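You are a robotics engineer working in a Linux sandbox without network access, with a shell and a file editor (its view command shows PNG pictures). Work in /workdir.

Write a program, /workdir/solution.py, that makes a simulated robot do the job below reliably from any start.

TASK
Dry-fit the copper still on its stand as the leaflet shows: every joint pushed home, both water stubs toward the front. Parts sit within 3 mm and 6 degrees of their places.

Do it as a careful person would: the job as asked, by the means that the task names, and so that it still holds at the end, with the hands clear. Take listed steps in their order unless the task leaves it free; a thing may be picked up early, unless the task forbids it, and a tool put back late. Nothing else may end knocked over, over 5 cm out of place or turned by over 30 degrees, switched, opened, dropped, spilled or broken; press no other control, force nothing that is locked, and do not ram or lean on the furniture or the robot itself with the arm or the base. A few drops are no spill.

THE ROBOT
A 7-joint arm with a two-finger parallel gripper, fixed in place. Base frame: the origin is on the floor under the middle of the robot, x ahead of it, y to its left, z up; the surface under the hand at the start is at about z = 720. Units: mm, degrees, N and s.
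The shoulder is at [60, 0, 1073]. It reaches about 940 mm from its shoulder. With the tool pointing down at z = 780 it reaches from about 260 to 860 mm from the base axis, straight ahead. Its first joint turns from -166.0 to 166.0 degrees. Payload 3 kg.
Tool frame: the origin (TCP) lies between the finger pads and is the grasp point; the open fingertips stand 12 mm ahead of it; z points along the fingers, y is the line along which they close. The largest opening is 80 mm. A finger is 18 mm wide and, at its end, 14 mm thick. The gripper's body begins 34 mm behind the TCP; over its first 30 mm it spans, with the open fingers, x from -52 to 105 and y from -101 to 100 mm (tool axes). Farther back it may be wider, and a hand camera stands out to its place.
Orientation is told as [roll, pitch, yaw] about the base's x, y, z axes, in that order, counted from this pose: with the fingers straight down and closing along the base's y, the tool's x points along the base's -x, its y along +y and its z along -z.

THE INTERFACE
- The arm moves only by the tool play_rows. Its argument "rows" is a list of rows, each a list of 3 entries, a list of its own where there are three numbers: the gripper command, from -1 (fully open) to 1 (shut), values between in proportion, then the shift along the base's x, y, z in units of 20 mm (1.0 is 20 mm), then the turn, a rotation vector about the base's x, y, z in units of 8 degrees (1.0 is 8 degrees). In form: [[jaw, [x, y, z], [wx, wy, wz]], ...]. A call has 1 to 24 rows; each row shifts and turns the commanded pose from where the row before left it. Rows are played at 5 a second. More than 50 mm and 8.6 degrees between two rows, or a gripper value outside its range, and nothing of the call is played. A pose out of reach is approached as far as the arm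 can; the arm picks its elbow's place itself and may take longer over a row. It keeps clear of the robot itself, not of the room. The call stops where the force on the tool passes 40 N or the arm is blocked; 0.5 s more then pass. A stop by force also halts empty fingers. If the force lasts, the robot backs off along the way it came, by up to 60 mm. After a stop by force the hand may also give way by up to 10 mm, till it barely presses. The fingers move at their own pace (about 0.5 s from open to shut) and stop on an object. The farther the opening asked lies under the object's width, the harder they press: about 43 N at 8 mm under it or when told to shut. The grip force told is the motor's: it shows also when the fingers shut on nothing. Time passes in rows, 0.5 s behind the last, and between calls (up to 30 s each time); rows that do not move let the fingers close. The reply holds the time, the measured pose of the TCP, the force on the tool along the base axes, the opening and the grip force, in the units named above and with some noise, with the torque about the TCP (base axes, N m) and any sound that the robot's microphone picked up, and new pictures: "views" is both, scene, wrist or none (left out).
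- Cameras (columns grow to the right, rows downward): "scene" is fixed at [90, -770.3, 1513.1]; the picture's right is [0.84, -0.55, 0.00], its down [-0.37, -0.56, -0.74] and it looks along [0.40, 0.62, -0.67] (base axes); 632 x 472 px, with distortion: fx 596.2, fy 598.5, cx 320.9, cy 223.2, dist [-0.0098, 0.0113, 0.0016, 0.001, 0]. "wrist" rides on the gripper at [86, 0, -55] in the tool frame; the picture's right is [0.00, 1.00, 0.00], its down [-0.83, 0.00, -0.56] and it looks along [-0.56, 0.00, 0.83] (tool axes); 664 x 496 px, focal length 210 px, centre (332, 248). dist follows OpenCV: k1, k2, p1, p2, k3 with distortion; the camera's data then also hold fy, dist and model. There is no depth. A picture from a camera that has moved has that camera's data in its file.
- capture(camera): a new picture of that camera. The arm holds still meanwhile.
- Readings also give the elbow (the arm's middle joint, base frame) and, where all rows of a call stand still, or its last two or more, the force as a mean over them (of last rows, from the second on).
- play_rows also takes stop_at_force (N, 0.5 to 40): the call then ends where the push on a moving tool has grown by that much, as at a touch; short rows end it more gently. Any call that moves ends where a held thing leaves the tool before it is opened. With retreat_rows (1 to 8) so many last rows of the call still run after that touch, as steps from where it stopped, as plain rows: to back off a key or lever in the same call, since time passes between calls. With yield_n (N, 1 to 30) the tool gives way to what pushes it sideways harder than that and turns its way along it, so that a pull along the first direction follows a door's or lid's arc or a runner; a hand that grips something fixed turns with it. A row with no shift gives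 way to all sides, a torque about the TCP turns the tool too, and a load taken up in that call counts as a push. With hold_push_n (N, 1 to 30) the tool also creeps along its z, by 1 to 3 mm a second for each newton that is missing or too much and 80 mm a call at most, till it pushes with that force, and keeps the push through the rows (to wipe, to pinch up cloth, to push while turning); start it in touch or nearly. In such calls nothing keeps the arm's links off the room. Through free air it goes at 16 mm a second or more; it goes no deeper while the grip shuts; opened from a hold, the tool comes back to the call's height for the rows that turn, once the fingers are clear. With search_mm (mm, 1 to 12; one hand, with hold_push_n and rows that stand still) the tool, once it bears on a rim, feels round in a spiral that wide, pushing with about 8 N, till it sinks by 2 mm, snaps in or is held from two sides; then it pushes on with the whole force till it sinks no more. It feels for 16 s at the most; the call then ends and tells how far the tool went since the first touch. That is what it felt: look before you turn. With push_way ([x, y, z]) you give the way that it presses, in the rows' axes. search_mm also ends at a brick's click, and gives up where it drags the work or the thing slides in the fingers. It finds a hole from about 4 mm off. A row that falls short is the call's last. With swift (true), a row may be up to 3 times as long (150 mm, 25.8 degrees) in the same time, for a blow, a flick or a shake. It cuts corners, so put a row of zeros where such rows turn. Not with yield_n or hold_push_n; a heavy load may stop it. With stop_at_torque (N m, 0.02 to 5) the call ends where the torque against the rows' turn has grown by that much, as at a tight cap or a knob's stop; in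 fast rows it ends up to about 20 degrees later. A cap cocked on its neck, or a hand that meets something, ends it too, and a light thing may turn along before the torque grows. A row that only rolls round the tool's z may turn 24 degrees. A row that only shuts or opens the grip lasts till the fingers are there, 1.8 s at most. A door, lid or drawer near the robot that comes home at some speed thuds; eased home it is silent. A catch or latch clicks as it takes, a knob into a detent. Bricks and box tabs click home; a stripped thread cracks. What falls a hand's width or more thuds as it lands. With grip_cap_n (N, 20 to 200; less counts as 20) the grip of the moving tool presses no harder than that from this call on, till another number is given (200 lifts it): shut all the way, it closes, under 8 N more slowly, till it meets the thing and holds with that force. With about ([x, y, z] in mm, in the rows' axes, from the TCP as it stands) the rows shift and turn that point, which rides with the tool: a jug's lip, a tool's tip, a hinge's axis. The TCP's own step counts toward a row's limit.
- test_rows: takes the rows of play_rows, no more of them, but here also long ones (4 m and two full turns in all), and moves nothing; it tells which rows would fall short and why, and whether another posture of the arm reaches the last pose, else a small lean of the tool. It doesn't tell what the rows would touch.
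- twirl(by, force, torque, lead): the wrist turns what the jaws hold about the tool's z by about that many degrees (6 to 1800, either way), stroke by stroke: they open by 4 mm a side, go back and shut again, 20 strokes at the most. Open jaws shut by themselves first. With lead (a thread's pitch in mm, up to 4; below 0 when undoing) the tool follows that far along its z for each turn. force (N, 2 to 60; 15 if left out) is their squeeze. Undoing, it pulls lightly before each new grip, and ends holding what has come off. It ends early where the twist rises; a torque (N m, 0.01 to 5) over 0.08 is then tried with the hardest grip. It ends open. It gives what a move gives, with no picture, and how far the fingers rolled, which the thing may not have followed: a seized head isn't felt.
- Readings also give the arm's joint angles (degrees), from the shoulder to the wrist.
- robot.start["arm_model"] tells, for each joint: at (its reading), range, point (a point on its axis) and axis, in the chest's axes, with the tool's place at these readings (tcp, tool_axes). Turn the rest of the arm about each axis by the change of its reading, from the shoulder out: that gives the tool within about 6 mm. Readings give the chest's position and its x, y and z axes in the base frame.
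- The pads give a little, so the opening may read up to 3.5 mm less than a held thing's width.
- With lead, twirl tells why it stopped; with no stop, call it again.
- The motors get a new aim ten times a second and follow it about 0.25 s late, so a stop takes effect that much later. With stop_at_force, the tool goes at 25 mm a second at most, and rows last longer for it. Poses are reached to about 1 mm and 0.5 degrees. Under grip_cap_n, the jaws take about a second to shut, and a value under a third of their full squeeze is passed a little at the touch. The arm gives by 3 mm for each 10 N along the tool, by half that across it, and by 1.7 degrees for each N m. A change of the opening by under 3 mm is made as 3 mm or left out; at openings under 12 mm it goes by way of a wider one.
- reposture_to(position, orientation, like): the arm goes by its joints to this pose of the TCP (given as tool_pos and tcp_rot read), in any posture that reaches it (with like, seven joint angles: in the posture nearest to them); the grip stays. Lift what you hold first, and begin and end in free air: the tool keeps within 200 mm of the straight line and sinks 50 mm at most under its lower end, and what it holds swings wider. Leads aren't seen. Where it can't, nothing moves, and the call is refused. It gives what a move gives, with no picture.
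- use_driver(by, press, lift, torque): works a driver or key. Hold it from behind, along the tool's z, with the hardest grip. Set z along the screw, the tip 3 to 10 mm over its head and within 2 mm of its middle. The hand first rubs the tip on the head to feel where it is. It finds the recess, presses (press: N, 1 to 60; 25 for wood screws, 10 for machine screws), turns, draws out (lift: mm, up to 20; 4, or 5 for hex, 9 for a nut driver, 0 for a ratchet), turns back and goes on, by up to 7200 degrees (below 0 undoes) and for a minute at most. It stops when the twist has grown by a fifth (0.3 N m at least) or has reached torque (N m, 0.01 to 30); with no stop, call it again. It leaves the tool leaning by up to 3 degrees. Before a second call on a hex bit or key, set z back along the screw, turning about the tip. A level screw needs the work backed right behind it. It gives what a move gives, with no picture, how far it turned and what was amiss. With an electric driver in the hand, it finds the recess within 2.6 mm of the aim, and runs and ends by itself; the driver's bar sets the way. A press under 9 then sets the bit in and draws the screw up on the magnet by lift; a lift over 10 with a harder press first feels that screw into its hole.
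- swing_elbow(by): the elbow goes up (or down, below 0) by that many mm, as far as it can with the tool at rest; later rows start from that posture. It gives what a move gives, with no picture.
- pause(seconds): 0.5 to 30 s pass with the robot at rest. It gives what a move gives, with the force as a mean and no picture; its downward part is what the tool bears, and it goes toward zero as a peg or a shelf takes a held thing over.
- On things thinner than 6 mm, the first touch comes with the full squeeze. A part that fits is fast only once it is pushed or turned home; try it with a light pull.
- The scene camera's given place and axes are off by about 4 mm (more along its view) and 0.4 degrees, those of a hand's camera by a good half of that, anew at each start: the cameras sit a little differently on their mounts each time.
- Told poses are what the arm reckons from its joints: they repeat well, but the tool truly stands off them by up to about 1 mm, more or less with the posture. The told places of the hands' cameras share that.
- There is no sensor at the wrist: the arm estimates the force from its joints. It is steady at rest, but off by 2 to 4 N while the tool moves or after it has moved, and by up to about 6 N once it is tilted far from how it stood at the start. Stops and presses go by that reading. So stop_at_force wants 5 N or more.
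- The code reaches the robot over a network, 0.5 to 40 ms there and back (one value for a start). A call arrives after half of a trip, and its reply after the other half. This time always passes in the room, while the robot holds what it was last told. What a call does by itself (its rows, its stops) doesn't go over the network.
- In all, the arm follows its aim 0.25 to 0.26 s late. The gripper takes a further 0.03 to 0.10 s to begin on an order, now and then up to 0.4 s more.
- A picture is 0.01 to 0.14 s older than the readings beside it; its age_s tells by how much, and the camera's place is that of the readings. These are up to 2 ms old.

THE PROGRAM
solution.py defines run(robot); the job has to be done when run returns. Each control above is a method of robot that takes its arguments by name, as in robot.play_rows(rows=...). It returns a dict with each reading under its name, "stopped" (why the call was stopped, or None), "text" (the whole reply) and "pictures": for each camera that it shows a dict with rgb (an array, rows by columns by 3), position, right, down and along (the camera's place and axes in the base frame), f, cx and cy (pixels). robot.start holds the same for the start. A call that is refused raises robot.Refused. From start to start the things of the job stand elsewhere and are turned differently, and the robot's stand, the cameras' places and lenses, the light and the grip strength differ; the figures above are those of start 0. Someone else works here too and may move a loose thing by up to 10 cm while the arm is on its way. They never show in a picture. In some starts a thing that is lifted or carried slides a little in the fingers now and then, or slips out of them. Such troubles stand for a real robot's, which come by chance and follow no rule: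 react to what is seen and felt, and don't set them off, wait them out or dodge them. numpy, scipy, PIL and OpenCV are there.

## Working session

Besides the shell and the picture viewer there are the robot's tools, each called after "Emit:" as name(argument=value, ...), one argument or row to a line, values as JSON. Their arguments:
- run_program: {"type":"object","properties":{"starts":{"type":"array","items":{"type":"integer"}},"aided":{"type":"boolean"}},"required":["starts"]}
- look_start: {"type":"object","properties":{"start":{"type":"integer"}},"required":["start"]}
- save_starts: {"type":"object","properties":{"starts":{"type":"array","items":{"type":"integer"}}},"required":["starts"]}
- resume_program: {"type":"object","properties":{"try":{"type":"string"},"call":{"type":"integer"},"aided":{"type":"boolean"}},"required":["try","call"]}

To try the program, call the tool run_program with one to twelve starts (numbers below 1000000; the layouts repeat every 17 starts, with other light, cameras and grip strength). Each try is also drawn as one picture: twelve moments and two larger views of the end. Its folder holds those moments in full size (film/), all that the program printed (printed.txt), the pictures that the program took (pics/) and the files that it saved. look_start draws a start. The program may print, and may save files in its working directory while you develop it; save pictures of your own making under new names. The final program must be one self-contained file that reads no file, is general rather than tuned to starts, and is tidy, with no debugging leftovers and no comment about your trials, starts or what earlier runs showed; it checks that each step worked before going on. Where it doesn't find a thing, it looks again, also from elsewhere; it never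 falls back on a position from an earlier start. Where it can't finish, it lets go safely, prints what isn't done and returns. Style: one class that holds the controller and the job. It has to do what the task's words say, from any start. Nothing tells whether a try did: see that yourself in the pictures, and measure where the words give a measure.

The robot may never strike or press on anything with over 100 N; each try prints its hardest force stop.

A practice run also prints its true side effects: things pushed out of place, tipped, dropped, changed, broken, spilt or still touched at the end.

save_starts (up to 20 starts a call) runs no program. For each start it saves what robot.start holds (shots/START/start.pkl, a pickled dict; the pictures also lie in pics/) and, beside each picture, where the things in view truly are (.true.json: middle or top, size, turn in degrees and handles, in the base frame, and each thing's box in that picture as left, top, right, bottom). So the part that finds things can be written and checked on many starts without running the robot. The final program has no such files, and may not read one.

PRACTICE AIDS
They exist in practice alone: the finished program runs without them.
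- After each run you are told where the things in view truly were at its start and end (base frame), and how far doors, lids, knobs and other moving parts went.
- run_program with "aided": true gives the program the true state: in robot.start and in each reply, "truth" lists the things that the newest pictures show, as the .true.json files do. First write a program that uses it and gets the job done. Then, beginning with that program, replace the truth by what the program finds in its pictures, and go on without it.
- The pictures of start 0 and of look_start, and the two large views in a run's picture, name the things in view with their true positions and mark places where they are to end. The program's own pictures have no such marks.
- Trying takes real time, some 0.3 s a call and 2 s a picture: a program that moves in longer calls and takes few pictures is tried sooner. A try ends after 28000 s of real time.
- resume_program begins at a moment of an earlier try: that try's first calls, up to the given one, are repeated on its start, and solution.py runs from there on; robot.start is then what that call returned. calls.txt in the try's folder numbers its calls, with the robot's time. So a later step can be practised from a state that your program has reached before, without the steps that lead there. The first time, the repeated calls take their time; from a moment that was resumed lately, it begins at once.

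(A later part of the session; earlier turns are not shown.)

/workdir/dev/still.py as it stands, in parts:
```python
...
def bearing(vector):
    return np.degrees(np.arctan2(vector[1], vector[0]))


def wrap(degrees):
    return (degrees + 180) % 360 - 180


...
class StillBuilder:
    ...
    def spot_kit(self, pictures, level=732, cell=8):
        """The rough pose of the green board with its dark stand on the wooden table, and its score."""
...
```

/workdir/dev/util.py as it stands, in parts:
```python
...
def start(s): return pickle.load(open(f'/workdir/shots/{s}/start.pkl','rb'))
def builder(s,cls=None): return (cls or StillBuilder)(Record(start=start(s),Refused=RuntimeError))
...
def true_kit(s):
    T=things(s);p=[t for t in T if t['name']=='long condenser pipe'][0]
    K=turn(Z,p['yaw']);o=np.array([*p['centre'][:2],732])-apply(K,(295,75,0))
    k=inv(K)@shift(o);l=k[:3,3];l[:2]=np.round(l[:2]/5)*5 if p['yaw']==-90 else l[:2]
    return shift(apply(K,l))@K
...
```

```bash
cd /workdir && cat dev/src/40_plan.py dev/src/60_job.py | cut -c1-200 | head -330
```

```text
    # ---------------------------------------------------------------- planning grasps

    @staticmethod
    def rolled_up(pose):
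        """A round part's pose, turned about its axis so that its x axis points as far up as it can."""
        return pose @ turn(Z, bearing(pose[2])) if abs(pose[2, 2]) < 0.7 else pose

    @staticmethod
    def spins(kind, pose):
        """The turns about a part's axis at which a hold is tried."""
        start = round(bearing(pose[2])) if abs(pose[2, 2]) < 0.7 else 0
        return (0, 180) if kind == "swan neck" else range(start, start + 360, 15)

    @staticmethod
    def holds(kind, axes, makeshift=False):
        """The ways to hold a part whose axis has to point these ways in turn, with the least they cost."""
        places = HOLDS[kind] + MAKESHIFT_HOLDS.get(kind, []) * makeshift
        grips = [(0.15 * rank + (rank >= len(HOLDS[kind])), width, place @ turn(X, roll) @ turn(Y, side * tilt))
                 for (rank, (place, width)), roll, tilt, side in product(enumerate(places), ROLLS.get(kind, [0]), TILTS, (-1, 1))
                 if (side < 0 or tilt % 180) and (kind != "boiler" or not tilt)]
        for cost, width, pose in grips:
            tilt = angle(pose[:3, 2], Z)
            leans = np.array([abs(angle(axis, Z) - tilt) for axis in axes])
            shorts = (0, 4, 8) if 27 < tilt < 153 else [0]
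            for short, (slack, risk) in product(shorts, ((22, 0), (8, 5))) if leans.max() < 95 else ():
                yield Record(cost=cost + short / 10 + risk, least=cost + short / 10 + risk + ((leans / 80) ** 2).sum(),
                             width=width, opening=min(80, width + slack), pose=pose @ FINGERS_DOWN @ shift(-short * Z))

    def crowding(self, poses, opening, cloud):
        """A cost for how close the hand comes to things at these poses; infinite where it would touch."""
        hand = fingers = 35
        for pose in poses:
            hand = min(hand, self.gap(pose, HAND_BOXES, cloud))
            fingers = min(fingers, self.gap(pose, self.finger_boxes(opening), cloud)) if hand > 5 else 0
            if fingers < 0.5:
                return np.inf
        return 4 * max(0, 1 - hand / 22) ** 2 + 2 * max(0, 1 - fingers / 6) ** 2 + 4 * (fingers < 1.5)

    def way(self, corners, hold, cloud):
        """A way of the hand through three poses, with the fingers shut at the second, and a first guess of its cost."""
        tool = corners[1]
        cost = self.crowding([tool], hold.opening, cloud) if tool[2, 2] < 0.1 else np.inf
        if np.isfinite(cost):
            sweep = self.gap(tool, self.finger_boxes(hold.opening, hold.width), cloud)
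            cost += max(0, 1 - sweep / 3) ** 2 + 3 * (sweep < 1) if sweep > 0 else np.inf
        handicap = (angle(tool[:3, 2], -Z) / 80) ** 2 + sum(norm(difference(tool, other)) < 25 for other in self.tried)
        return Record(cost=cost + handicap, handicap=handicap, corners=corners, opening=hold.opening, joints=None)

    def work_out(self, way, cloud):
        """Finds the best posture from which the arm follows a way, and the way's whole cost."""
        if way.joints is not None or not np.isfinite(way.cost):
            return
        path = self.line(*way.corners, spacing=25)
        crowding = max(way.cost, way.handicap + self.crowding(path, way.opening, cloud))
        way.cost = np.inf
        if np.isfinite(crowding) and all(map(self.in_reach, path)):
            for joints in self.postures(path[0]):
                passed = self.follow(joints, path)
                room = 0 if passed is None else self.arm_gap(passed, cloud).min()
                if room > 3:
                    cost = crowding + 0.4 * max(map(self.awkwardness, passed)) + 3 * max(0, 1 - room / 40) ** 2 + 4 * (room < 10)
                    if cost < way.cost:
                        way.cost, way.joints = cost, joints

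    def clears_part(self, kind, grip, hold):
        """Whether the hand can come in and shut on the part with its pads alone touching it."""
        own = PART_CLOUDS[kind]
        return (self.gap(grip, HAND_BOXES, own, False) > 4
                and self.gap(grip, self.finger_boxes(hold.width + 2), own, False) > 0
                and self.gap(grip @ shift(-20 * Z), self.finger_boxes(hold.opening), own, False) > 3)

    def ways_to_pick(self, kind, pose, hold, spins, cloud):
        ways = {}
        for spin in spins:
            grip = turn(Z, spin) @ hold.pose
            tool = pose @ grip
            way = self.way([tool @ shift(-HOVER * Z), tool, shift(LIFTS.get(kind, 35) * Z) @ tool], hold, cloud)
            if np.isfinite(way.cost) and self.clears_part(kind, grip, hold):
                ways[spin] = way
        return ways

    def ways_to_place(self, seat, hold, spins, cloud):
        tools = {spin: seat.pose @ turn(Z, spin) @ hold.pose for spin in spins}
        ways = {spin: self.way([shift(seat.out * (seat.gates[0] + 15)) @ tool, tool, tool @ shift(-HOVER * Z)], hold, cloud)
                for spin, tool in tools.items()}
        return {spin: way for spin, way in ways.items() if np.isfinite(way.cost)}

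    def best_pair(self, picks, places, surcharge, limit, cloud):
        """The cheapest pair of a way to pick and a way to place that costs less than the limit."""
        best = None
        for least, a, b in sorted((picks[a].cost + places[b].cost + surcharge(b - a), a, b) for a, b in product(picks, places)):
            if least + 0.8 >= limit:
                break
            for way in picks[a], places[b]:
                if picks[a].cost + places[b].cost + surcharge(b - a) < limit:
                    self.work_out(way, cloud)
            cost = picks[a].cost + places[b].cost + surcharge(b - a)
            if cost < limit:
                best, limit = Record(cost=cost, pick=picks[a], place=places[b], spin=b - a), cost
        return best

    def plan(self, part, seats, makeshift=False):
        """The cheapest way to take a part from where it is to one of some seats, or None."""
        cloud, best, limit = self.obstacles(without=[part]), None, 30 if makeshift else 14
        poses, axis = [part.pose], seats[0].pose[:3, 2]
        if part.kind in REVERSIBLE:
            poses.append(part.pose @ shift(SHAPES[part.kind].points[:, 2].max() * Z) @ UPSIDE_DOWN)
            poses = [self.rolled_up(pose) for pose in poses if pose[2, 2] > -0.7]
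        trials = [(hold, pose) for pose in poses for hold in self.holds(part.kind, (pose[:3, 2], axis), makeshift)]

        def surcharge(spin):
            return seats[0].keyed * (spin != 0) * (1.5 + abs(wrap(spin)) / 60)

        for hold, pose in sorted(trials, key=lambda trial: trial[0].least):
            if hold.least + 0.8 > limit:
                break
            spins = self.spins(part.kind, pose)
            picks = self.ways_to_pick(part.kind, pose, hold, spins, cloud)
            for seat in seats if picks else ():
                places = self.ways_to_place(seat, hold, spins, cloud)
                if pair := self.best_pair(picks, places, surcharge, limit - hold.cost, cloud):
                    best, limit = pair, pair.cost + hold.cost
                    best.cost, best.hold, best.pose, best.seat = limit, hold, pose, seat
                    break
        return best

    def plan_nudge(self, part, goal):
        """The cheapest way to grip a part where it is and turn or shift it a little, to the goal."""
        cloud, best, limit = self.obstacles(without=[part]), None, 12.0
        motion = goal @ inv(part.pose)
        for hold in sorted(self.holds(part.kind, [part.pose[:3, 2]]), key=lambda hold: hold.least):
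            if hold.least + 0.4 > limit:
                break
            for way in self.ways_to_pick(part.kind, part.pose, hold, self.spins(part.kind, part.pose), cloud).values():
                hover, tool, _ = way.corners
                way.corners = [hover, tool, motion @ tool, motion @ hover]
                if way.cost + hold.cost + 0.4 < limit:
                    self.work_out(way, cloud)
                    if way.cost + hold.cost < limit:
                        limit = way.cost + hold.cost
                        best = Record(cost=limit, hold=hold, pose=part.pose, pick=way)
        return best

    def plan_shove(self, part):
        """A way for the shut fingers to push a part out of a tight spot, or None."""
        cloud, whole, points = self.obstacles(without=[part]), self.obstacles(), self.surface(part)
        middle, shut, ways = points.mean(0), Record(width=0, opening=0), []
        for heading in range(0, 360, 20):
            frame = shift((*middle[:2], points[:, 2].min() + 15)) @ turn(Z, heading)
            ahead, local = frame[:3, 0], apply(inv(frame), points)
            swept = points + np.arange(10, SHOVE + 1, 10)[:, None, None] * ahead
            end = apply(inv(self.kit), middle + SHOVE * ahead)
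            if cloud.query(swept)[0].min() < 2 or self.headroom(swept).min() < -3 or not -190 < end[1] < 200:
                continue
            back = local[abs(local[:, 1]) < 15, 0].min(initial=0)
            for yaw, lean, far in product(range(0, 360, 30), (0, 25, 50, 70), (14, 24)):
                tool = frame @ shift((back - far) * X) @ turn(Z, yaw) @ turn(Y, lean) @ FINGERS_DOWN
                way = self.way([tool @ shift(-HOVER * Z), tool, shift((SHOVE + far - 10) * ahead) @ tool], shut, whole)
                way.handicap += 6 - min(cloud.query(middle + SHOVE * ahead + 60 * Z)[0], 150) / 25
                way.cost += way.handicap
                ways.append(way)
        for way in sorted(ways, key=lambda way: way.cost):
            self.work_out(way, cloud)
            if np.isfinite(way.cost):
                return way
        return None

    def free_seats(self, part, rest, above=0):
        """Places on the board where a part can be set down in a given way, the roomiest first."""
        cloud, points, seats = self.obstacles(without=[part]), SHAPES[part.kind].points[::5], []
        turned = apply(rest, SHAPES[part.kind].points)
        rest = shift(-np.r_[turned.mean(0)[:2], turned[:, 2].min()]) @ rest
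        yaws = range(0, 360, 45) if part.kind in KEYED or abs(rest[2, 2]) < 0.7 else [0]
        variety = np.random.default_rng(sum(self.tries.values()))
        for x, y, yaw in product(range(-375, 376, 50), range(-160, 101, 40), yaws):
            pose = shift((x, y, above)) @ turn(Z, yaw) @ rest
            if not self.support(apply(pose, points)).any():
                room = cloud.query(apply(self.kit @ pose, points), distance_upper_bound=80)[0].min(initial=80)
                distance = norm(apply(self.kit, (x, y, 0))[:2] - self.shoulder[:2])
                seat = Record(pose=self.kit @ pose, out=Z, gates=(25,), keyed=False)
                seats += [(abs(distance - 480) / 5 - room + variety.uniform(0, 15), seat)] * bool(room > 15)
        return [seat for _, seat in sorted(seats, key=lambda entry: entry[0])]

    # ---------------------------------------------------------------- keeping track of the parts

    def survey(self):
        """Finds the kit and all its parts, and the camera's true place on the hand."""
        self.parts, self.opening = [], 80.0
        self.glide(shift(max(1, 1090 - self.tool[2, 3]) * Z) @ self.tool, pace=40)
        self.find_kit(look_round=self.tries[SURVEY] > 1)
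        views = self.overview()
        quality = self.calibrate(views)
        self.say("kit", quality)  #D
        if quality < SEEN:
            raise Setback("the stand was not found")
        self.find_parts(views, KIT)
        self.calibrate_closely(views)
        for part in self.parts:  #D
            self.say("found", part.kind, part.score, part=(part.kind, part.pose))  #D
        self.done.add(SURVEY)
        for part in self.parts:
            part.doubted = part.score < SURE
        if self.missing() or any(part.doubted for part in self.parts):
            self.take_stock(views)

    def calibrate_closely(self, views):
        """Fits the camera's place on the hand and the socket's place from four sides."""
        top, back = apply(self.kit, SOCKET_AT + 75 * Z), bearing(self.kit[:3, 1])
        close = [self.look_from(self.viewpoints(top, 130, back + way, slant, (off, 30)))
                 for way, slant, off in ((80, 35, 35), (0, 60, 25), (0, 10, 45), (-80, 35, 35))]
        kit, quality = self.fit(SOCKET, self.kit, views + close, (5, 5, 5, 0.02, 0.02, 0.02), self.kit @ shift(SOCKET_AT),
                                (8, *CLOSE_BLURS), self.scenery()[1:], calibrate=True)
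        self.say("calibrated", quality, *difference(self.kit, kit), *difference(CAMERA_MOUNT, self.mount), apply(kit, SOCKET_AT))  #D
        if quality < SEEN:
            raise Setback("the stand's socket was not found")
        self.clutter = apply(kit @ inv(self.kit), self.clutter)
        self.move_kit(kit)

    def move_kit(self, kit):
        """Takes over a new pose of the kit, and of the parts with it."""
        for part in self.parts:
            part.pose = kit @ inv(self.kit) @ part.pose
        self.kit = kit

    def missing(self):
        return list((Counter(KIT) - Counter(part.kind for part in self.parts)).elements())

    def look_round(self, point, distance, slant):
        """Pictures of a place from three sides."""
        back = bearing(self.kit[:3, 1]) + 15 * (sum(self.tries.values()) % 3 - 1)
        return [self.look_from(self.viewpoints(point, distance, back + way, slant)) for way in (-60, 0, 60)]

    def take_stock(self, views=None):
        """Looks over the table, forgets what is no longer in its place and searches for it."""
        views = views or self.overview(swing=20 * (sum(self.tries.values()) % 3 - 1))
        kit, quality = self.fit(STAND, self.kit, views, (10, 10, 0.1, 0.02, 0.02, 2), None, CLOSE_BLURS, self.scenery()[1:])
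        self.say("kit again", quality, *difference(self.kit, kit))  #D
        if quality > SEEN and norm(kit[:2, 3] - self.kit[:2, 3]) > 3:
            self.move_kit(kit)
        gone = [part for part in self.parts if not part.placed and (part.doubted or self.is_gone(part, views, 520))]
        for index, part in sorted(self.fitted.items(), reverse=True):
            if any(index in STEPS[other].bases for other in self.fitted):
                continue
            if part.doubted or self.is_gone(part, views, 520):
                gone.append(self.fitted.pop(index))
                self.done -= {index, CHECK}
        self.parts = [part for part in self.parts if not any(part is other for other in gone)]
        known, wanted = len(self.parts), self.missing()
        guesses = self.find_parts(views, wanted)
        self.say("stock: gone", [part.kind for part in gone], "found", [(part.kind, round(float(part.score), 2)) for part in guesses])  #D
        unsure = [part for part in guesses if part.score < SURE]
        if unsure or self.missing():
            for part in (unsure + [part for part in gone if part.kind in self.missing()])[:3]:
                views = views + self.look_round(np.r_[self.surface(part).mean(0)[:2], self.kit[2, 3]], 250, 25)
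            self.parts = self.parts[:known]
            self.find_parts(views, wanted, self.upset)
        for part in self.parts[known:]:
            part.renewed = any(norm(part.pose[:3, 3] - other.pose[:3, 3]) < 10 for other in gone)
            self.say("found", part.kind, part.score, part.pose[:3, 3], part.pose[:3, 2], part=(part.kind, part.pose))  #D
        self.say("missing", self.missing())  #D

    # ---------------------------------------------------------------- the job

    def seat(self, index):
        """Where a step's part belongs, by the parts that carry it as they really stand."""
        step = STEPS[index]
        bases = [self.fitted[base] for base in step.bases]
        base = bases[0].pose if bases else self.kit
        if index in THREADED:
            base = aligning(Z, base[:3, 2], base[:3, 3]) @ shift(base[:3, 3] - self.kit[:3, 3]) @ self.kit
        pose = base @ step.place
        if index == SWAN_NECK:
            riser = self.top(bases[0])
            pose = shift(riser - step.gates[0] * Z) @ turn(Z, bearing(apply(self.kit, SOCKET_AT) - riser)) @ shift(SWAN_ENDS[1])
        elif len(bases) > 1:
            pose = shift(pose[:3, 2] * (self.top(bases[1])[2] - step.gates[1] - pose[2, 3])) @ pose
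        out = pose[:3, 2] * (1 if pose[2, 2] > -0.5 else -1)
        return Record(index=index, kind=step.kind, bases=bases, pose=pose, out=out, gates=step.gates, keyed=step.kind == "tee")

    @staticmethod
    def mouth(seat):
        """Points round the rims that a part meets first on the way to its seat."""
        points = apply(seat.pose, SHAPES[seat.kind].points)
        along = points @ seat.out
        return points[along < along.min() + 0.5] + seat.gates[0] * seat.out

    def choose(self, seat):
        """The loose part that rests most nearly as it has to sit."""
        def misfit(part):
            rise = abs(part.pose[2, 2]) if part.kind in REVERSIBLE else part.pose[2, 2]
            return abs(rise - seat.pose[2, 2]) + norm(part.pose[:3, 3] - seat.pose[:3, 3]) / 5000

        loose = [part for part in self.parts if part.kind == seat.kind and not part.placed]
        if not loose:
            raise Setback(f"no {seat.kind} was found")
        return min(loose, key=misfit)

    @staticmethod
    def rests(seat):
        """The ways to set a seat's part down from which it can be brought to the seat, the best first."""
        standing = [] if seat.kind == "pipe" or abs(seat.pose[2, 2]) < 0.5 else [UPRIGHT if seat.pose[2, 2] > 0 else UPSIDE_DOWN]
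        return standing + ON_ITS_SIDE.get(seat.kind, [LYING])

    def bring(self, index):
        """Picks a step's part up and fits it; where no one grip does both, it is put down on the way."""
        seat = self.seat(index)
        part = self.choose(seat)
        plan = self.plan(part, [seat])
        if plan and seat.keyed and plan.spin and abs(part.pose[2, 2]) > 0.9:
            self.twist(part, -wrap(plan.spin))
            plan = self.plan(part, [seat])
        if plan:
            self.say("plan", STEPS[index].name, plan.cost, plan.hold.pose[:3, 3], plan.hold.pose[:3, 2], plan.spin)  #D
            self.pick(part, plan)
            self.place(index, plan)
            return
        for rest in [*self.rests(seat), (inv(self.kit) @ part.pose)]:
            if plan := self.plan(part, self.free_seats(part, rest)[:12:5], makeshift=True):
                self.say("staging", STEPS[index].name, plan.cost, plan.hold.pose[:3, 3], plan.hold.pose[:3, 2], angle(rest[:3, 2], Z))  #D
                self.pick(part, plan)
                self.set_down([rest])
                return
        self.shove(part)
        self.take_stock()

    def inspect(self, index, part, views):
        """Fits a part at its seat, or caught on the rim before it; tells how well it is seen there."""
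        seat = self.seat(index)
        home = seat.pose @ turn(Z, bearing((inv(seat.pose) @ part.pose)[:3, 0]))
```

```bash
cd /workdir && cat dev/src/40_plan.py dev/src/60_job.py | tail -n +331
```

```text
        rim = 0 if index == LOWER_TEE else seat.gates[-1]
        pose, quality = self.best_turned(part.kind, part.pose, views, self.scenery(part),
                                         lambda start: self.fit_placed(part, start, views))
        starts = [(home, False, 0.02), (shift(rim * seat.out) @ home, False, 0.05), (shift(rim / 2 * seat.out) @ home, True, 0.07)]
        if quality < SEEN and seat.keyed:
            starts += [(start @ turn(Z, spin), False, 0.05) for start, *_ in starts[:2] for spin in range(30, 360, 30)]
        fits = [(pose, quality)]
        for start, askew, handicap in starts:
            pose, quality = self.fit_placed(part, start, views, askew)
            fits.append((pose, quality - handicap))
        pose, quality = max(fits, key=lambda fit: fit[1])
        self.say("inspect", STEPS[index].name, tuple(fit[1] for fit in fits[:4]), *difference(seat.pose, pose), part=(part.kind, pose))  #D
        if quality > SEEN:
            part.pose = pose
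        return quality

    def is_home(self, index):
        """Whether a part, as last measured, is on its seat and points the right way."""
        part, seat = self.fitted[index], self.seat(index)
        ends = SWAN_ENDS if index == SWAN_NECK else np.zeros((1, 3))
        along = (apply(part.pose, ends) - seat.pose[:3, 3]) @ seat.out
        askew = abs(wrap(bearing(part.pose[:3, 2 if index in WATER_STUBS else 0]) - bearing(-self.kit[:3, 1])))
        return along.max() < 2.4 and norm(part.pose[:3, 3] - seat.pose[:3, 3]) < 5 and askew <= FACING.get(index, 180)

    def verify(self, index, views):
        """Measures a part that has been fitted; the step is done if it is home or will not get any nearer."""
        part = self.fitted[index]
        for base in self.seat(index).bases if index in THREADED + WATER_STUBS else ():
            self.measure(base, views)
        if self.inspect(index, part, views) < SEEN or index == BOILER:
            views = self.look_round(self.surface(part).mean(0), 170, 55)
            part.doubted = self.inspect(index, part, views) < SEEN
        if part.doubted:
            raise Setback(f"the {part.kind} is not on its seat")
        if index == BOILER:
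            self.find_seam(part, views)
        part.home = self.is_home(index)
        part.misses += not part.home
        if part.home or part.misses > 3:
            self.done.add(index)
            self.tried = []
        if not part.home: self.say("NOT HOME", STEPS[index].name)  #D

    def do_step(self, index):
        if index in self.fitted and index not in (BOILER, *THREADED, *WATER_STUBS):
            self.fitted.pop(index).placed = False
        if index in self.fitted:
            self.reseat(index)
        else:
            self.bring(index)
        if index in self.fitted:
            self.verify(index, self.look_across(self.surface(self.fitted[index])))

    def check_still(self):
        """Looks the whole still over, and reopens the steps of water stubs that have shifted."""
        back = bearing(self.kit[:3, 1])
        views = [self.look_from(self.viewpoints(apply(self.kit, (95, -25, height)), 160, back + way, 55))
                 for way, height in ((60, 120), (60, 250), (-10, 250), (-10, 120))]
        if any(self.is_gone(part, views) for part in self.parts):
            raise Setback("a part has left its seat")
        self.done.add(CHECK)
        for index in WATER_STUBS:
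            self.done.remove(index)
            self.verify(index, views)
            if index not in self.done:
                self.done.discard(CHECK)

    def recover(self, index):
        """Frees the hand after a setback and finds out how things stand."""
        part, bumped = self.held, self.reading["stopped"]
        self.upset |= bool(part or bumped)
        if part and self.is_holding() and not part.placed:
            self.set_down(self.rests(self.seat(index)))
        else:
            if part:
                self.held, part.pose, part.doubted = None, self.tool @ part.in_hand, True
                if not part.placed:
                    part.pose = shift((self.kit[2, 3] - self.surface(part)[:, 2].min()) * Z) @ part.pose
            self.set_fingers(self.reading["width"] + 20)
            cloud = self.obstacles(without=[other for other in self.parts if other is part])
            for retreat in (shift(-HOVER * self.aim[:3, 2]), shift(HOVER * Z)):
                if self.is_free([retreat @ self.aim], 10, cloud):
                    self.glide(retreat @ self.aim, pace=12)
        for part in self.parts:
            if part.doubted and 0 <= index < CHECK and part.kind == STEPS[index].kind:
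                self.look_on_seat(index, part)
        if index == CHECK or bumped or self.missing() or any(part.doubted for part in self.parts):
            self.take_stock()

    def look_on_seat(self, index, part):
        """Finds out whether a part that was lost over its seat has come to rest there."""
        seat = self.seat(index)
        if part is self.fitted.get(index) or (not part.placed and index not in self.fitted and norm(
                np.cross(part.pose[:3, 3] - seat.pose[:3, 3], seat.out)) < 15):
            part.pose = seat.pose @ turn(Z, bearing((inv(seat.pose) @ part.pose)[:3, 0]))
            views = self.look_round(self.surface(part).mean(0), 170, 55)
            if self.inspect(index, part, views) > SEEN + 0.1:
                self.fitted[index], part.placed, part.doubted = part, True, False
                self.verify(index, views)

    def next_step(self):
        return min(set(range(SURVEY, CHECK + 1)) - self.done, default=None)

    def build(self):
        """Does the steps in their order, each until it is seen to be done."""
        trouble = None
        while (index := self.next_step()) is not None and self.tries[index] < ATTEMPTS:
            self.tries[index] += 1
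            try:
                if trouble and index != SURVEY:
                    self.recover(index)
                elif index == SURVEY:
                    self.survey()
                elif index == CHECK:
                    self.check_still()
                else:
                    self.do_step(index)
                trouble = None
                self.checkpoint()  #D
            except (Setback, self.robot.Refused) as error:
                self.say("SETBACK", error)  #D
                trouble = error
        self.leave(index)
        undone = [step.name for i, step in enumerate(STEPS) if i not in self.done or not self.fitted[i].home]
        if undone:
            print("Not done:", ", ".join(undone), f"({trouble})" if trouble else "")
        else:
            print("The still is dry-fitted.")

    def leave(self, index):
        """Puts down what the hand may still hold, and takes the hand away from the still."""
        try:
            if self.held and self.is_holding() and not self.held.placed:
                self.set_down(self.rests(self.seat(index)))
            elif self.held:
                self.let_go()
            if self.parts:
                self.look_from(self.viewpoints(apply(self.kit, (300, -90, 0)), 450, bearing(self.kit[:3, 1]), 12))
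        except (Setback, self.robot.Refused) as error:
            print("The hand could not be cleared:", error)

    def say(self, *words, **more):  #D
        pass  #D

    def checkpoint(self):  #D
        pass  #D


def run(robot):
    StillBuilder(robot).build()
```

```bash
cd /workdir && cat dev/src/50_handle.py
```

```text
    # ---------------------------------------------------------------- measuring closely

    @staticmethod
    def surface(part):
        return apply(part.pose, SHAPES[part.kind].points[::7])

    @staticmethod
    def top(part):
        """The upper end of a standing part's axis."""
        return apply(part.pose, (part.pose[2, 2] > 0) * SHAPES[part.kind].points[:, 2].max() * Z)

    def fit_placed(self, part, pose, views, askew=False):
        """Fits a part of the still, which stands straight or, if `askew`, may be caught on a rim."""
        body, others = SHAPES[part.kind], self.scenery(part)
        if part.kind == "pipe":
            frame = shift(apply(self.kit, SOCKET_AT + 40.3 * Z))
            standing = frame @ turn(Z, bearing(self.kit[:3, 0]))
            fits = [self.fit(PIPE_TOP, start, views, (0.001, 0.001, 1, 2, 2, 0.001), frame, (9, *CLOSE_BLURS), others)
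                    for start in (standing, shift(standing[:3, 3] - pose[:3, 3]) @ pose)]
            return max(fits, key=lambda fit: fit[1])
        lean = 6 if askew else {"tee": 1.5, "jacket": 1, "swan neck": 1.5}.get(part.kind, 0.1)
        frame = shift(apply(pose, body.points.mean(0))) @ turn(Z, bearing(pose[:3, 0 if part.kind in KEYED else 2]))
        if abs(pose[2, 2]) < 0.5:
            spread = (2, 2, 2, 0.001, 3, 8)
        else:
            spread = (2, 2, 2, 0.2 if part.kind == "swan neck" else lean, lean, 8 if part.kind in KEYED else 0.001)
        return max((self.fit(body, pose, views, spread, frame, CLOSE_BLURS[first:], others) for first in (0, 2)),
                   key=lambda fit: fit[1])

    def measure(self, part, views):
        """Fits a known part to close pictures; tells how much of its outline is where it should be."""
        kind, others = part.kind, self.scenery(part)
        pose, quality = self.best_turned(kind, part.pose, views, others, lambda start: (
            self.fit_placed(part, start, views) if part.placed else self.fit_resting(kind, start, views, others, CLOSE_BLURS)))
        if self.upset and not part.placed and quality < CLEAR:
            pose, quality = self.fit_leaning(kind, part.pose, views, others, (pose, quality))
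        self.say("measure", part.kind, quality, *difference(part.pose, pose), part=(part.kind, pose))  #D
        if quality > SEEN:
            part.pose = pose
        return quality

    def find_seam(self, boiler, views):
        """Turns the boiler's frame to its row of rivets, which is at the back if the pictures do not show it."""
        frames = [boiler.pose @ turn(Z, degrees) for degrees in range(360)]
        rivets, outward = np.array([apply(frame, RIVETS) for frame in frames]), np.array(frames)[:, None, :3, 0]
        spots = weights = 0
        for view in views:
            light = np.log(view.rgb.mean(2) + 10)
            dots = cv2.GaussianBlur(abs(cv2.GaussianBlur(light, (0, 0), 0.9) - cv2.GaussianBlur(light, (0, 0), 2)), (0, 0), 1)
            pixels, _, seen = self.project(view, rivets)
            rays = (view.tool @ self.mount)[:3, 3] - rivets
            seen &= ((rays * outward).sum(2) > 0.3 * norm(rays, axis=2))
            seen &= ~self.behind_hand(view, rivets.reshape(-1, 3)).reshape(seen.shape)
            spots += seen * np.log(cv2.remap(dots, np.float32(pixels), None, cv2.INTER_LINEAR) + 1e-3)
            weights += seen
        score = np.where(weights.sum(1) >= 3, spots.sum(1) / np.maximum(weights.sum(1), 1), np.nan)
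        if np.isfinite(score).any() and np.nanmax(score) > np.nanmedian(score) + 0.7:
            boiler.pose = frames[np.nanargmax(score)]
        else:
            boiler.pose = boiler.pose @ turn(Z, bearing(self.kit[:3, 1]) - bearing(boiler.pose[:3, 0]) + 10)
        self.say("seam", np.nanmax(score) - np.nanmedian(score), bearing(boiler.pose[:3, 0]) + 90, part=("boiler", boiler.pose))  #D

    def is_gone(self, part, views, within=380):
        """Whether the pictures show a part's place well, and the part is not there."""
        body, others, telling = SHAPES[part.kind], self.scenery(part), []
        middle = self.surface(part).mean(0)
        for view in views:
            eye = (view.tool @ self.mount)[:3, 3]
            found = norm(eye - middle) < within and self.edges(body, part.pose, view, 3, others)
            if found and found.share > 0.6:
                telling.append(view)
        if not telling:
            return False
        quality = self.fit(body, part.pose, telling, (1, 1, 0.5, 0.1, 0.1, 0.1), None, (1.6, 0.9, 0.6), others)[1]
        if quality < 0.36: self.say("is_gone?", part.kind, quality, len(telling))  #D
        return quality < GONE

    def fit_in_hand(self, pose, views, spread, blurs=(2, 1.2, 0.8, 0.6), frame=np.eye(4)):
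        """Fits the held part in the tool's frame; tells the share and the number of outline points that are seen."""
        body = SHAPES[self.held.kind]
        riding = [Record(**vars(view) | dict(tool=np.eye(4), held=[])) for view in views]
        pose, quality = self.fit(body, pose, riding, spread, frame, blurs)
        found = self.edges(body, pose, riding[0], 2, ())
        return Record(pose=pose, quality=quality, count=quality * len(found.points) if found else 0)

    def follow_slide(self, views, least=1.0):
        """Takes over the held part's new place in the hand, if it has clearly slid by more than `least` mm."""
        part, look, down = self.held, self.held.look, -self.tool[2, :3] * (1, 0, 1)
        kept = self.fit_in_hand(look.pose, views, (0.1,) * 6)
        self.say("held", part.kind, look.quality, kept.quality)  #D
        if kept.quality > 0.8 * look.quality:
            return
        fits = []
        for spread, slides in ((SLIDING, [shift(far * down) for far in (0, 5, 11, -5)]),
                               (SWINGING, [turn(Y, degrees) for degrees in (0, -9, 9)])):
            fits += [self.fit_in_hand(slide @ look.pose, views, spread, blurs)
                     for slide, blurs in product(slides, (CLOSE_BLURS[2:], (8, *CLOSE_BLURS)))]
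            best = max(fits, key=lambda fit: fit.count * (1 - norm(difference(look.pose, fit.pose)) / 100))
            if best.quality > 0.88 * look.quality:
                break
        slide, points = best.pose @ inv(look.pose), apply(look.pose, SHAPES[part.kind].points)
        visible = (apply(slide, points) - points) @ SIGHT_LINE[:3, :3] * (1, 1, 0.25)
        if best.count > 1.2 * kept.count and best.quality > SEEN and norm(visible, axis=1).max() > least:
            part.in_hand, part.look = slide @ part.in_hand, best
            self.say("SLID", best.quality, *difference(np.eye(4), slide))  #D

    # ---------------------------------------------------------------- picking up and setting down

    def probe(self, *poses, force, pace=0.8):
        """Feels its way along poses; tells whether it got there without meeting that much force."""
        return self.play(self.paced(poses, pace), rest=1, stop_at_force=force)

    def has_room(self, poses, opening, cloud):
        """Whether the hand can go through these poses without touching anything."""
        hand = np.concatenate([HAND_BOXES, self.finger_boxes(opening)])
        passed = self.follow(self.joints, self.line(self.tool, *poses))
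        return (all(self.gap(pose, hand, cloud) > 0 for pose in poses)
                and passed is not None and self.arm_gap(passed, cloud).min() > 0)

    def grip(self, part, plan):
        """Measures a part from close by and shuts the fingers on it."""
        part.pose, hold = plan.pose, plan.hold
        self.opening = hold.opening
        self.tried.append(plan.pick.corners[1])
        self.travel(plan.pick.joints)
        grip = inv(part.pose) @ plan.pick.corners[1]
        views = self.look_across(self.surface(part))
        part.doubted = self.measure(part, views) < SEEN
        for other in self.parts:
            if other is not part and not other.placed and not other.renewed and self.is_gone(other, views):
                other.doubted = True
        if any(other.doubted for other in self.parts):
            raise Setback("a part is no longer where it was")
        cloud, sweep = self.obstacles(without=[part]), self.finger_boxes(hold.opening, hold.width)
        shifted = [shift(along * Z) @ grip for along in (-1, 1, -2, 2)]
        grip = max([grip] + [other for other in shifted if self.clears_part(part.kind, other, hold)],
                   key=lambda grip: min(1.2, self.gap(part.pose @ grip, sweep, cloud)))
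        tool = part.pose @ grip
        if not self.has_room([tool @ shift(-30 * Z), tool], hold.opening, cloud):
            raise Setback(f"no room for the hand at the {part.kind}")
        self.settle(tool @ shift(-30 * Z))
        part.doubted = True
        if not self.probe(tool, force=8, pace=5):
            raise Setback(f"the fingers met something on the way to the {part.kind}")
        self.settle(tool)
        self.set_fingers(0)
        self.say("gripped", self.reading["width"], hold.width, *difference(tool, self.tool))  #D
        if abs(self.reading["width"] - hold.width) > 3.5 or self.reading["width"] < 1:
            raise Setback(f"the fingers did not shut well on the {part.kind}")
        step, spin = difference(np.eye(4), inv(self.tool) @ tool)
        part.in_hand = moved(np.eye(4), step * (1, 0, 1), spin * Y) @ inv(grip)
        part.look = Record(pose=part.in_hand, quality=0.55)
        self.held, part.width, part.doubted = part, self.reading["width"], False
        part.opening, self.tried = hold.opening, self.tried[:-1]

    def pick(self, part, plan):
        """Grips a part, notes how it looks in the hand and lifts it."""
        self.grip(part, plan)
        views = [self.snap()]
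        self.follow_slide(views, least=2)
        part.look = self.fit_in_hand(part.in_hand, views, (0.5, 0.3, 0.5, 0.5, 0.5, 0.5))
        self.glide(shift(LIFTS.get(part.kind, 35) * Z) @ self.aim, pace=8)

    def let_go(self):
        """Opens the fingers and draws the hand back."""
        part, self.held = self.held, None
        part.pose = self.tool @ part.in_hand
        self.set_fingers(part.opening)
        self.glide(self.aim @ shift(-HOVER * Z), pace=12)

    def swing(self, goal, lift=1.5):
        """Lifts the held part a little and turns it about its own origin to the goal's bearing."""
        part = self.held
        start = self.aim @ part.in_hand
        goal = shift((start[2, 3] - goal[2, 3]) * Z) @ goal
        self.glide(*[shift(lift * Z) @ between(start, goal, share) @ inv(part.in_hand) for share in np.linspace(0, 1, 12)],
                   pace=8)

    def twist(self, part, degrees):
        """Turns a loose standing part about its own axis, if the hand can."""
        goal = part.pose @ turn(Z, degrees)
        plan = self.plan_nudge(part, goal)
        if plan:
            self.grip(part, plan)
            self.swing(shift(part.pose[:3, 3] - goal[:3, 3]) @ goal)
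            self.probe(shift(-2 * Z) @ self.aim, force=6)
            self.let_go()

    def shove(self, part):
        """Pushes a part that the hand cannot grip to where there is more room."""
        way, part.doubted, self.upset = self.plan_shove(part), True, True
        if not way:
            raise Setback(f"no way to get at the {part.kind}")
        _, start, end = way.corners
        self.opening = 0
        self.tried.append(start)
        self.travel(way.joints)
        self.say("shove", *difference(start, end))  #D
        if self.probe(start, force=8, pace=5):
            self.probe(end, force=8, pace=4)
        self.glide(self.aim @ shift(-HOVER * Z), pace=12)
        part.pose = shift(end[:3, 3] - start[:3, 3]) @ part.pose

    def set_down(self, rests):
        """Puts the held part on a free place of the board, resting in one of these ways or else as it hangs."""
        part, cloud = self.held, self.obstacles()
        hold = Record(pose=inv(part.in_hand), width=part.width, opening=part.opening)
        hanging = inv(self.kit) @ self.tool @ part.in_hand
        for rest, above in [*product(rests, (0, 6)), *product([hanging], (6, 20, 45))]:
            for seat in self.free_seats(part, rest, above)[:25]:
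                ways = self.ways_to_place(seat, hold, self.spins(part.kind, seat.pose), cloud)
                for way in sorted(ways.values(), key=lambda way: way.cost)[:3]:
                    self.work_out(way, cloud)
                    if np.isfinite(way.cost):
                        self.travel(way.joints)
                        self.follow_slide([self.snap()])
                        tool = way.corners[1] @ inv(hold.pose) @ inv(part.in_hand)
                        self.settle(shift(25 * Z) @ tool)
                        self.probe(shift(-(6 + above) * Z) @ tool, force=6, pace=2)
                        self.let_go()
                        part.doubted = rest is hanging
                        return
        raise Setback(f"no place to put the {part.kind} down")

    # ---------------------------------------------------------------- making the joints

    def height(self, tool, out):
        """How far the tool is from a pose, against the way in."""
        return np.dot(self.tool[:3, 3] - tool[:3, 3], out)

    def line_up(self, index, spin):
        """Measures a step's seat and the held part; returns the seat and the tool's pose there."""
        seat, part = self.seat(index), self.held
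        views = self.look_across(self.mouth(seat))
        for base in seat.bases:
            self.measure(base, views)
        self.follow_slide(views)
        part.in_hand = self.fit_in_hand(part.in_hand, views, (0.2, 0.2, 0.01, 0.02, 0.02, 0.02), frame=SIGHT_LINE).pose
        seat = self.seat(index)
        tool = seat.pose @ turn(Z, spin) @ inv(part.in_hand)
        if not self.has_room([shift(far * seat.out) @ tool for far in (seat.gates[0], 2)], part.width, self.obstacles()):
            raise Setback(f"the {part.kind} has to be gripped anew")
        return seat, tool

    def enter(self, tool, out, gate, hops, guess=np.zeros(3), pivot=None):
        """Feels for the way past a rim `gate` mm before the seat; returns the tool's seat in line with it.

        The part's foot is tried at places round the guess: shifted there, or swung there about a pivot.
        """
        across = np.linalg.svd([out])[2][1:]
        for hop in hops:
            aside = guess + 0.7 * (hop @ across)
            if pivot is None:
                trial = shift(aside) @ tool
            else:
                trial = turn(np.degrees(np.cross(aside, out)) / pivot, about=apply(tool @ self.held.in_hand, pivot * Z)) @ tool
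            self.settle(shift(out * (gate + 2.5)) @ trial, within=0.5)
            self.probe(shift(out * (gate - 5)) @ trial, force=8, pace=1)
            self.say("enter", gate, aside, self.height(trial, out), (self.tool[:3, 3] - trial[:3, 3]) @ across.T)  #D
            if self.height(trial, out) < gate - 2.7:
                return trial
            self.play([shift(2.5 * out) @ self.aim])
        return None

    def push_home(self, tool, out):
        """Slides the held part to its seat and presses it on."""
        if self.height(tool, out) > 4:
            self.probe(shift(2 * out) @ tool, force=10, pace=5)
        for force in (12, 22):
            self.probe(shift(-12 * out) @ tool, force=force, pace=1 if self.height(tool, out) < 20 else 3)
            self.say("push", force, self.height(tool, out), bool(self.reading["stopped"]))  #D
            if self.height(tool, out) < 1.5:
                return

    def start_lowering(self, seat, tool, attempt):
        """Gets a part that goes on from above past its first rim."""
        entered = self.enter(tool, seat.out, seat.gates[0], HOPS[:(7, 19, 37)[attempt]])
        if entered is None or seat.index > RISER:
            return None if entered is None else tool
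        drift = (apply(self.kit, BOILER_AT) - seat.pose[:3, 3]) * (1, 1, 0)
        return shift(drift * min(1, 0.8 / (norm(drift) + 1e-9))) @ entered

    def finish_lowering(self, seat, tool):
        """Takes a part down its guide, past the rim of a loose part on the pipe if there is one, and home."""
        if len(seat.gates) > 1 and self.height(tool, seat.out) > 6:
            gate = seat.gates[1]
            guess = self.top(seat.bases[1]) - seat.pose[:3, 3] - gate * seat.out
            if not self.probe(shift((gate + 3) * seat.out) @ tool, force=10, pace=5):
                self.probe(shift((gate + 3) * seat.out) @ tool, force=20, pace=3)
            if self.height(tool, seat.out) > gate + 10 or self.enter(
                    tool, seat.out, gate, HOPS[:19], guess * min(1, 2.2 / norm(guess)), 51 if seat.keyed else None) is None:
                self.probe(shift(gate * seat.out) @ tool, force=8)
                return
        self.push_home(tool, seat.out)

    def give(self, seat):
        """How far a tee yields to a push on its branch, as the pipe rocks in its socket."""
        return 0.042 * (seat.pose[2, 3] - self.fitted[PIPE].pose[2, 3])

    def start_plugging(self, seat, tool, attempt):
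        """Gets a water stub into its tee, which gives way and can turn."""
        trial = shift(0.5 * (HOPS[attempt] @ seat.pose[:3, :2].T)) @ tool
        self.settle(shift(seat.out * (seat.gates[0] + 2.5)) @ trial, within=0.5)
        self.probe(shift((1.5 - self.give(seat)) * seat.out) @ trial, force=7, pace=1)
        self.say("plug", attempt, self.height(tool, seat.out), self.give(seat), bool(self.reading["stopped"]))  #D
        return tool if self.height(tool, seat.out) < (seat.gates[0] - self.give(seat)) / 2 else None

    def finish_plugging(self, seat, tool):
        """Turns the tee to the front by its stub, pushes the stub home and levers the upper tee upright."""
        front = -self.kit[:3, 1]
        axis = apply(seat.bases[0].pose, BRANCH[:3, 3])
        middle = np.r_[apply(self.kit, SOCKET_AT)[:2], axis[2]]
        square = shift(middle - axis) @ aligning(seat.out, front, axis) @ tool
        self.glide(tool, square, pace=1.5)
        self.probe(shift(-(self.give(seat) + 1) * front) @ square, force=9, pace=1)
        self.say("pushed", self.height(square, front), bool(self.reading["stopped"]))  #D
        if seat.index == UPPER_STUB:
            lifted, eased = (turn(np.cross(front, Z), up, about=middle + 21 * front) @ square for up in (10, -3))
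            self.glide(shift(self.height(square, front) * front) @ lifted, pace=3)
            self.glide(shift(0.5 * front + 0.7 * Z) @ lifted, pace=1, rest=2)
            self.glide(shift(0.3 * front) @ eased, pace=1, rest=1)

    def dipped(self, seat, tool):
        """The tool's pose with the swan neck's pipe end lower than its riser end."""
        return turn(seat.pose[:3, 1], 3, about=apply(seat.pose, SWAN_ENDS[1])) @ tool

    def start_bridging(self, seat, tool, attempt):
        """Sets one end of the swan neck on the pipe, which can rock."""
        lean = (self.top(seat.bases[1]) - apply(seat.pose, SWAN_ENDS[1])) * (1, 1, 0)
        caught = self.enter(self.dipped(seat, tool), Z, seat.gates[0], HOPS[:(7, 19, 37)[attempt]], lean)
        return None if caught is None else tool

    def finish_bridging(self, seat, tool):
        """Draws the pipe upright, lowers the other end over the riser and presses both on."""
        level = shift((seat.gates[0] - 5) * Z)
        for hop in HOPS[:7]:
            trial = shift(0.7 * np.r_[hop, 0]) @ tool
            self.settle(level @ self.dipped(seat, trial), within=0.5)
            self.probe(level @ trial, force=6, pace=0.5)
            off = difference(level @ trial, self.tool)
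            self.say("levelled", hop, *off, bool(self.reading["stopped"]))  #D
            if off[0][2] < 1 and abs(off[1] @ seat.pose[:3, 1]) < 0.7:
                break
        self.push_home(trial, Z)

    def method(self, index):
        """How a step's joint is begun and finished, and how often it is tried."""
        if index in WATER_STUBS:
            return self.start_plugging, self.finish_plugging, 7
        if index == SWAN_NECK:
            return self.start_bridging, self.finish_bridging, 3
        return self.start_lowering, self.finish_lowering, 3

    def place(self, index, plan):
        """Carries the held part to its seat and makes the joint; looks anew after each miss."""
        start, finish, attempts = self.method(index)
        self.tried.append(plan.place.corners[1])
        self.travel(plan.place.joints)
        stand_off = self.aim
        for attempt in range(attempts):
            seat, tool = self.line_up(index, plan.spin)
            entered = start(seat, tool, attempt)
            if entered is not None:
                self.fitted[index], self.held.placed = self.held, True
                finish(seat, entered)
                self.let_go()
                return
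            self.glide(shift(10 * seat.out) @ self.aim, stand_off, pace=5)
        raise Setback(f"the {self.held.kind} did not find its joint")

    def reseat(self, index):
        """Grips a part that is already in its place again, turns it to the front and pushes it home."""
        part, seat = self.fitted[index], self.seat(index)
        goal = seat.pose if seat.keyed or index == BOILER else seat.pose @ turn(Z, bearing((inv(seat.pose) @ part.pose)[:3, 0]))
        plan = self.plan_nudge(part, goal) or self.plan_nudge(part, goal := between(part.pose, goal, 0.5))
        if not plan:
            raise Setback(f"no way to grip the {part.kind} again")
        self.grip(part, plan)
        if index not in WATER_STUBS:
            self.swing(goal)
        self.method(index)[1](seat, goal @ inv(part.in_hand))
        self.let_go()
```

```bash
cd /workdir && cat > dev/ev_kit.py <<'E'
from util import *
S=[*range(17),140,*range(1000,1040)] if len(sys.argv)<2 else list(map(int,sys.argv[1:]))
for s in S:
    b=builder(s);K=true_kit(s)
    k,sc=b.spot_kit(list(b.robot.start['pictures'].values()))
    d=k[:2,3]-K[:2,3];dy=wrap(bearing(k[:3,0])-bearing(K[:3,0]))
    print(s,s%17,'true',K[:2,3],round(bearing(K[:3,0])),'dist',round(norm(K[:2,3]-b.shoulder[:2])),'back-bearing',round(wrap(bearing(K[:3,1])-bearing(K[:2,3]-b.shoulder[:2]))),'sh',b.shoulder,'| err',d.round(),round(dy),round(float(sc),2),'BAD' if norm(d)>30 or abs(dy)>8 else '')
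E
cat dev/src/*.py > dev/still.py; cd dev; time python3 ev_kit.py
```

```text
0 0 true [500. -95.] -90 dist 450 back-bearing 12 sh [  60.1    0.  1072.9] | err [ 4. -1.] -2 0.25 
1 1 true [420.37 427.56] -45 dist 559 back-bearing -5 sh [  60.    0. 1073.] | err [ 4. -4.] 1 0.25 
2 2 true [456.37 463.56] -45 dist 610 back-bearing -4 sh [  59.9    0.  1073. ] | err [-0.  0.] 1 0.26 
3 3 true [500.   5.] -90 dist 440 back-bearing -1 sh [  60.     0.1 1073.1] | err [ 4. -5.] 2 0.29 
4 4 true [385.37 463.56] -45 dist 566 back-bearing -10 sh [  60.     0.  1072.9] | err [-1.  0.] 1 0.26 
5 5 true [491.37 427.56] -45 dist 607 back-bearing 0 sh [  60.     0.  1073.1] | err [ 5. -4.] 1 0.26 
6 6 true [500.   5.] -90 dist 440 back-bearing -1 sh [  60.     0.1 1072.9] | err [-4.  3.] 2 0.26 
7 7 true [491.37 427.56] -45 dist 607 back-bearing 0 sh [  59.9    0.  1072.8] | err [ 5. -4.] 1 0.3 
8 8 true [500.   5.] -90 dist 440 back-bearing -1 sh [  59.9   -0.1 1072.9] | err [-4.  3.] 2 0.26 
9 9 true [350.37 498.56] -45 dist 577 back-bearing -15 sh [  59.9    0.1 1073. ] | err [10.  5.] -3 0.25 
10 10 true [385.37 392.56] -45 dist 510 back-bearing -5 sh [  60.1    0.1 1073. ] | err [-1. -1.] 1 0.26 
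11 11 true [420.37 357.56] -45 dist 508 back-bearing 0 sh [  59.9    0.1 1073. ] | err [-4. -6.] 1 0.26 
12 12 true [500.  55.] -90 dist 443 back-bearing -7 sh [  60.1    0.  1072.8] | err [4. 1.] 2 0.28 
13 13 true [420.37 498.56] -45 dist 615 back-bearing -9 sh [  60.     0.  1073.1] | err [ 4. -3.] 1 0.27 
14 14 true [526.37 392.56] -45 dist 610 back-bearing 5 sh [  60.1    0.  1073. ] | err [ 2. -1.] 1 0.28 
15 15 true [491.37 357.56] -45 dist 560 back-bearing 5 sh [  59.9    0.2 1072.9] | err [-3. -6.] 1 0.27 
16 16 true [385.37 392.56] -45 dist 510 back-bearing -5 sh [  59.9    0.1 1073.1] | err [-1. -1.] 1 0.26 
140 4 true [385.37 463.56] -45 dist 566 back-bearing -10 sh [  59.8    0.1 1073.1] | err [-529.  640.] 89 0.24 BAD
1000 14 true [526.37 392.56] -45 dist 609 back-bearing 5 sh [  60.1    0.1 1073. ] | err [ 2. -1.] 1 0.28 
1001 15 true [491.37 357.56] -45 dist 560 back-bearing 5 sh [  60.2    0.2 1073. ] | err [-3.  2.] 1 0.26 
1002 16 true [385.37 392.56] -45 dist 510 back-bearing -5 sh [  60.1    0.1 1073. ] | err [-1. -1.] 1 0.27 
1003 0 true [500. -95.] -90 dist 450 back-bearing 12 sh [  60.    -0.1 1073.3] | err [-4. -1.] -2 0.25 
1004 1 true [420.37 427.56] -45 dist 559 back-bearing -5 sh [  60.    0. 1073.] | err [-4. -4.] 1 0.25 
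1005 2 true [456.37 463.56] -45 dist 610 back-bearing -4 sh [  60.1   -0.2 1072.9] | err [ 8. -8.] 1 0.23 
1006 3 true [500.   5.] -90 dist 440 back-bearing -1 sh [  59.9   -0.1 1073.1] | err [ 4. -5.] 2 0.29 
1007 4 true [385.37 463.56] -45 dist 566 back-bearing -10 sh [  60.     0.2 1073. ] | err [-1.  0.] 1 0.26 
1008 5 true [491.37 427.56] -45 dist 607 back-bearing 0 sh [  60.2    0.1 1073.1] | err [ 5. -4.] 1 0.28 
1009 6 true [500.   5.] -90 dist 440 back-bearing -1 sh [  60.1    0.  1073. ] | err [-4. -5.] 2 0.29 
1010 7 true [491.37 427.56] -45 dist 608 back-bearing 0 sh [  60.    -0.2 1073.2] | err [ -3. -12.] 1 0.29 
1011 8 true [500.   5.] -90 dist 440 back-bearing -1 sh [  59.9    0.1 1073. ] | err [-4.  3.] 2 0.25 
1012 9 true [350.37 498.56] -45 dist 577 back-bearing -15 sh [  60.    0. 1073.] | err [ 2. -3.] 1 0.29 
1013 10 true [385.37 392.56] -45 dist 510 back-bearing -5 sh [  60.    0. 1073.] | err [-9. -1.] 1 0.23 
1014 11 true [420.37 357.56] -45 dist 508 back-bearing 0 sh [  60.    -0.1 1072.8] | err [  4. -14.] 1 0.25 
1015 12 true [500.  55.] -90 dist 443 back-bearing -7 sh [  60.1    0.  1072.9] | err [-4. -7.] -2 0.25 
1016 13 true [420.37 498.56] -45 dist 615 back-bearing -9 sh [  60.1    0.  1072.8] | err [-4. -3.] 1 0.28 
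1017 14 true [526.37 392.56] -45 dist 610 back-bearing 5 sh [  59.7    0.  1073. ] | err [ 2. -1.] 1 0.3 
1018 15 true [491.37 357.56] -45 dist 560 back-bearing 5 sh [  59.8    0.1 1073.2] | err [-3.  2.] 1 0.26 
1019 16 true [385.37 392.56] -45 dist 510 back-bearing -5 sh [  60.     0.1 1073. ] | err [-1. -1.] 1 0.25 
1020 0 true [500. -95.] -90 dist 450 back-bearing 12 sh [  60.    0. 1073.] | err [-4. -1.] 2 0.28 
1021 1 true [420.37 427.56] -45 dist 559 back-bearing -5 sh [  60.     0.1 1073.1] | err [ -4. -12.] 1 0.22 
1022 2 true [456.37 463.56] -45 dist 610 back-bearing -4 sh [  59.9    0.  1073.2] | err [-8. -8.] 1 0.22 
1023 3 true [500.   5.] -90 dist 440 back-bearing -1 sh [  60.    -0.1 1072.9] | err [-4.  3.] 2 0.28 
1024 4 true [385.37 463.56] -45 dist 566 back-bearing -10 sh [  59.8    0.  1072.9] | err [-9.  0.] 1 0.27 
1025 5 true [491.37 427.56] -45 dist 607 back-bearing 0 sh [  60.2   -0.2 1073.1] | err [ 5. -4.] 1 0.26 
1026 6 true [500.   5.] -90 dist 440 back-bearing -1 sh [  59.9   -0.1 1073. ] | err [-4. -5.] 2 0.27 
1027 7 true [491.37 427.56] -45 dist 607 back-bearing 0 sh [  60.1   -0.1 1073.1] | err [-3.  4.] 1 0.3 
1028 8 true [500.   5.] -90 dist 440 back-bearing -1 sh [  59.9   -0.2 1072.9] | err [ 4. -5.] -2 0.26 
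1029 9 true [350.37 498.56] -45 dist 577 back-bearing -15 sh [  60.    -0.1 1072.7] | err [2. 5.] 1 0.25 
1030 10 true [385.37 392.56] -45 dist 510 back-bearing -5 sh [  59.9   -0.2 1073.2] | err [-1. -1.] 1 0.29 
1031 11 true [420.37 357.56] -45 dist 508 back-bearing 0 sh [  60.    -0.1 1073. ] | err [ 12. -14.] 1 0.27 
1032 12 true [500.  55.] -90 dist 443 back-bearing -7 sh [  60.2    0.  1072.9] | err [-4.  1.] 2 0.25 
1033 13 true [420.37 498.56] -45 dist 615 back-bearing -9 sh [  59.8    0.1 1072.8] | err [ 4. -3.] 1 0.25 
1034 14 true [526.37 392.56] -45 dist 610 back-bearing 5 sh [  60.     0.1 1073. ] | err [-6. -1.] 1 0.29 
1035 15 true [491.37 357.56] -45 dist 560 back-bearing 5 sh [  60.     0.  1072.8] | err [-11.  -6.] 1 0.26 
1036 16 true [385.37 392.56] -45 dist 510 back-bearing -5 sh [  60.2    0.1 1073.1] | err [-553.  607.] 89 0.23 BAD
1037 0 true [500. -95.] -90 dist 450 back-bearing 12 sh [  60.    -0.1 1073.2] | err [-4. -1.] 2 0.27 
1038 1 true [420.37 427.56] -45 dist 559 back-bearing -5 sh [  59.9   -0.1 1073. ] | err [4. 4.] 1 0.26 
1039 2 true [456.37 463.56] -45 dist 610 back-bearing -4 sh [  60.     0.  1072.8] | err [ 8. -8.] 1 0.25 
real	2m28.531s
user	2m28.541s
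sys	0m0.104s
```

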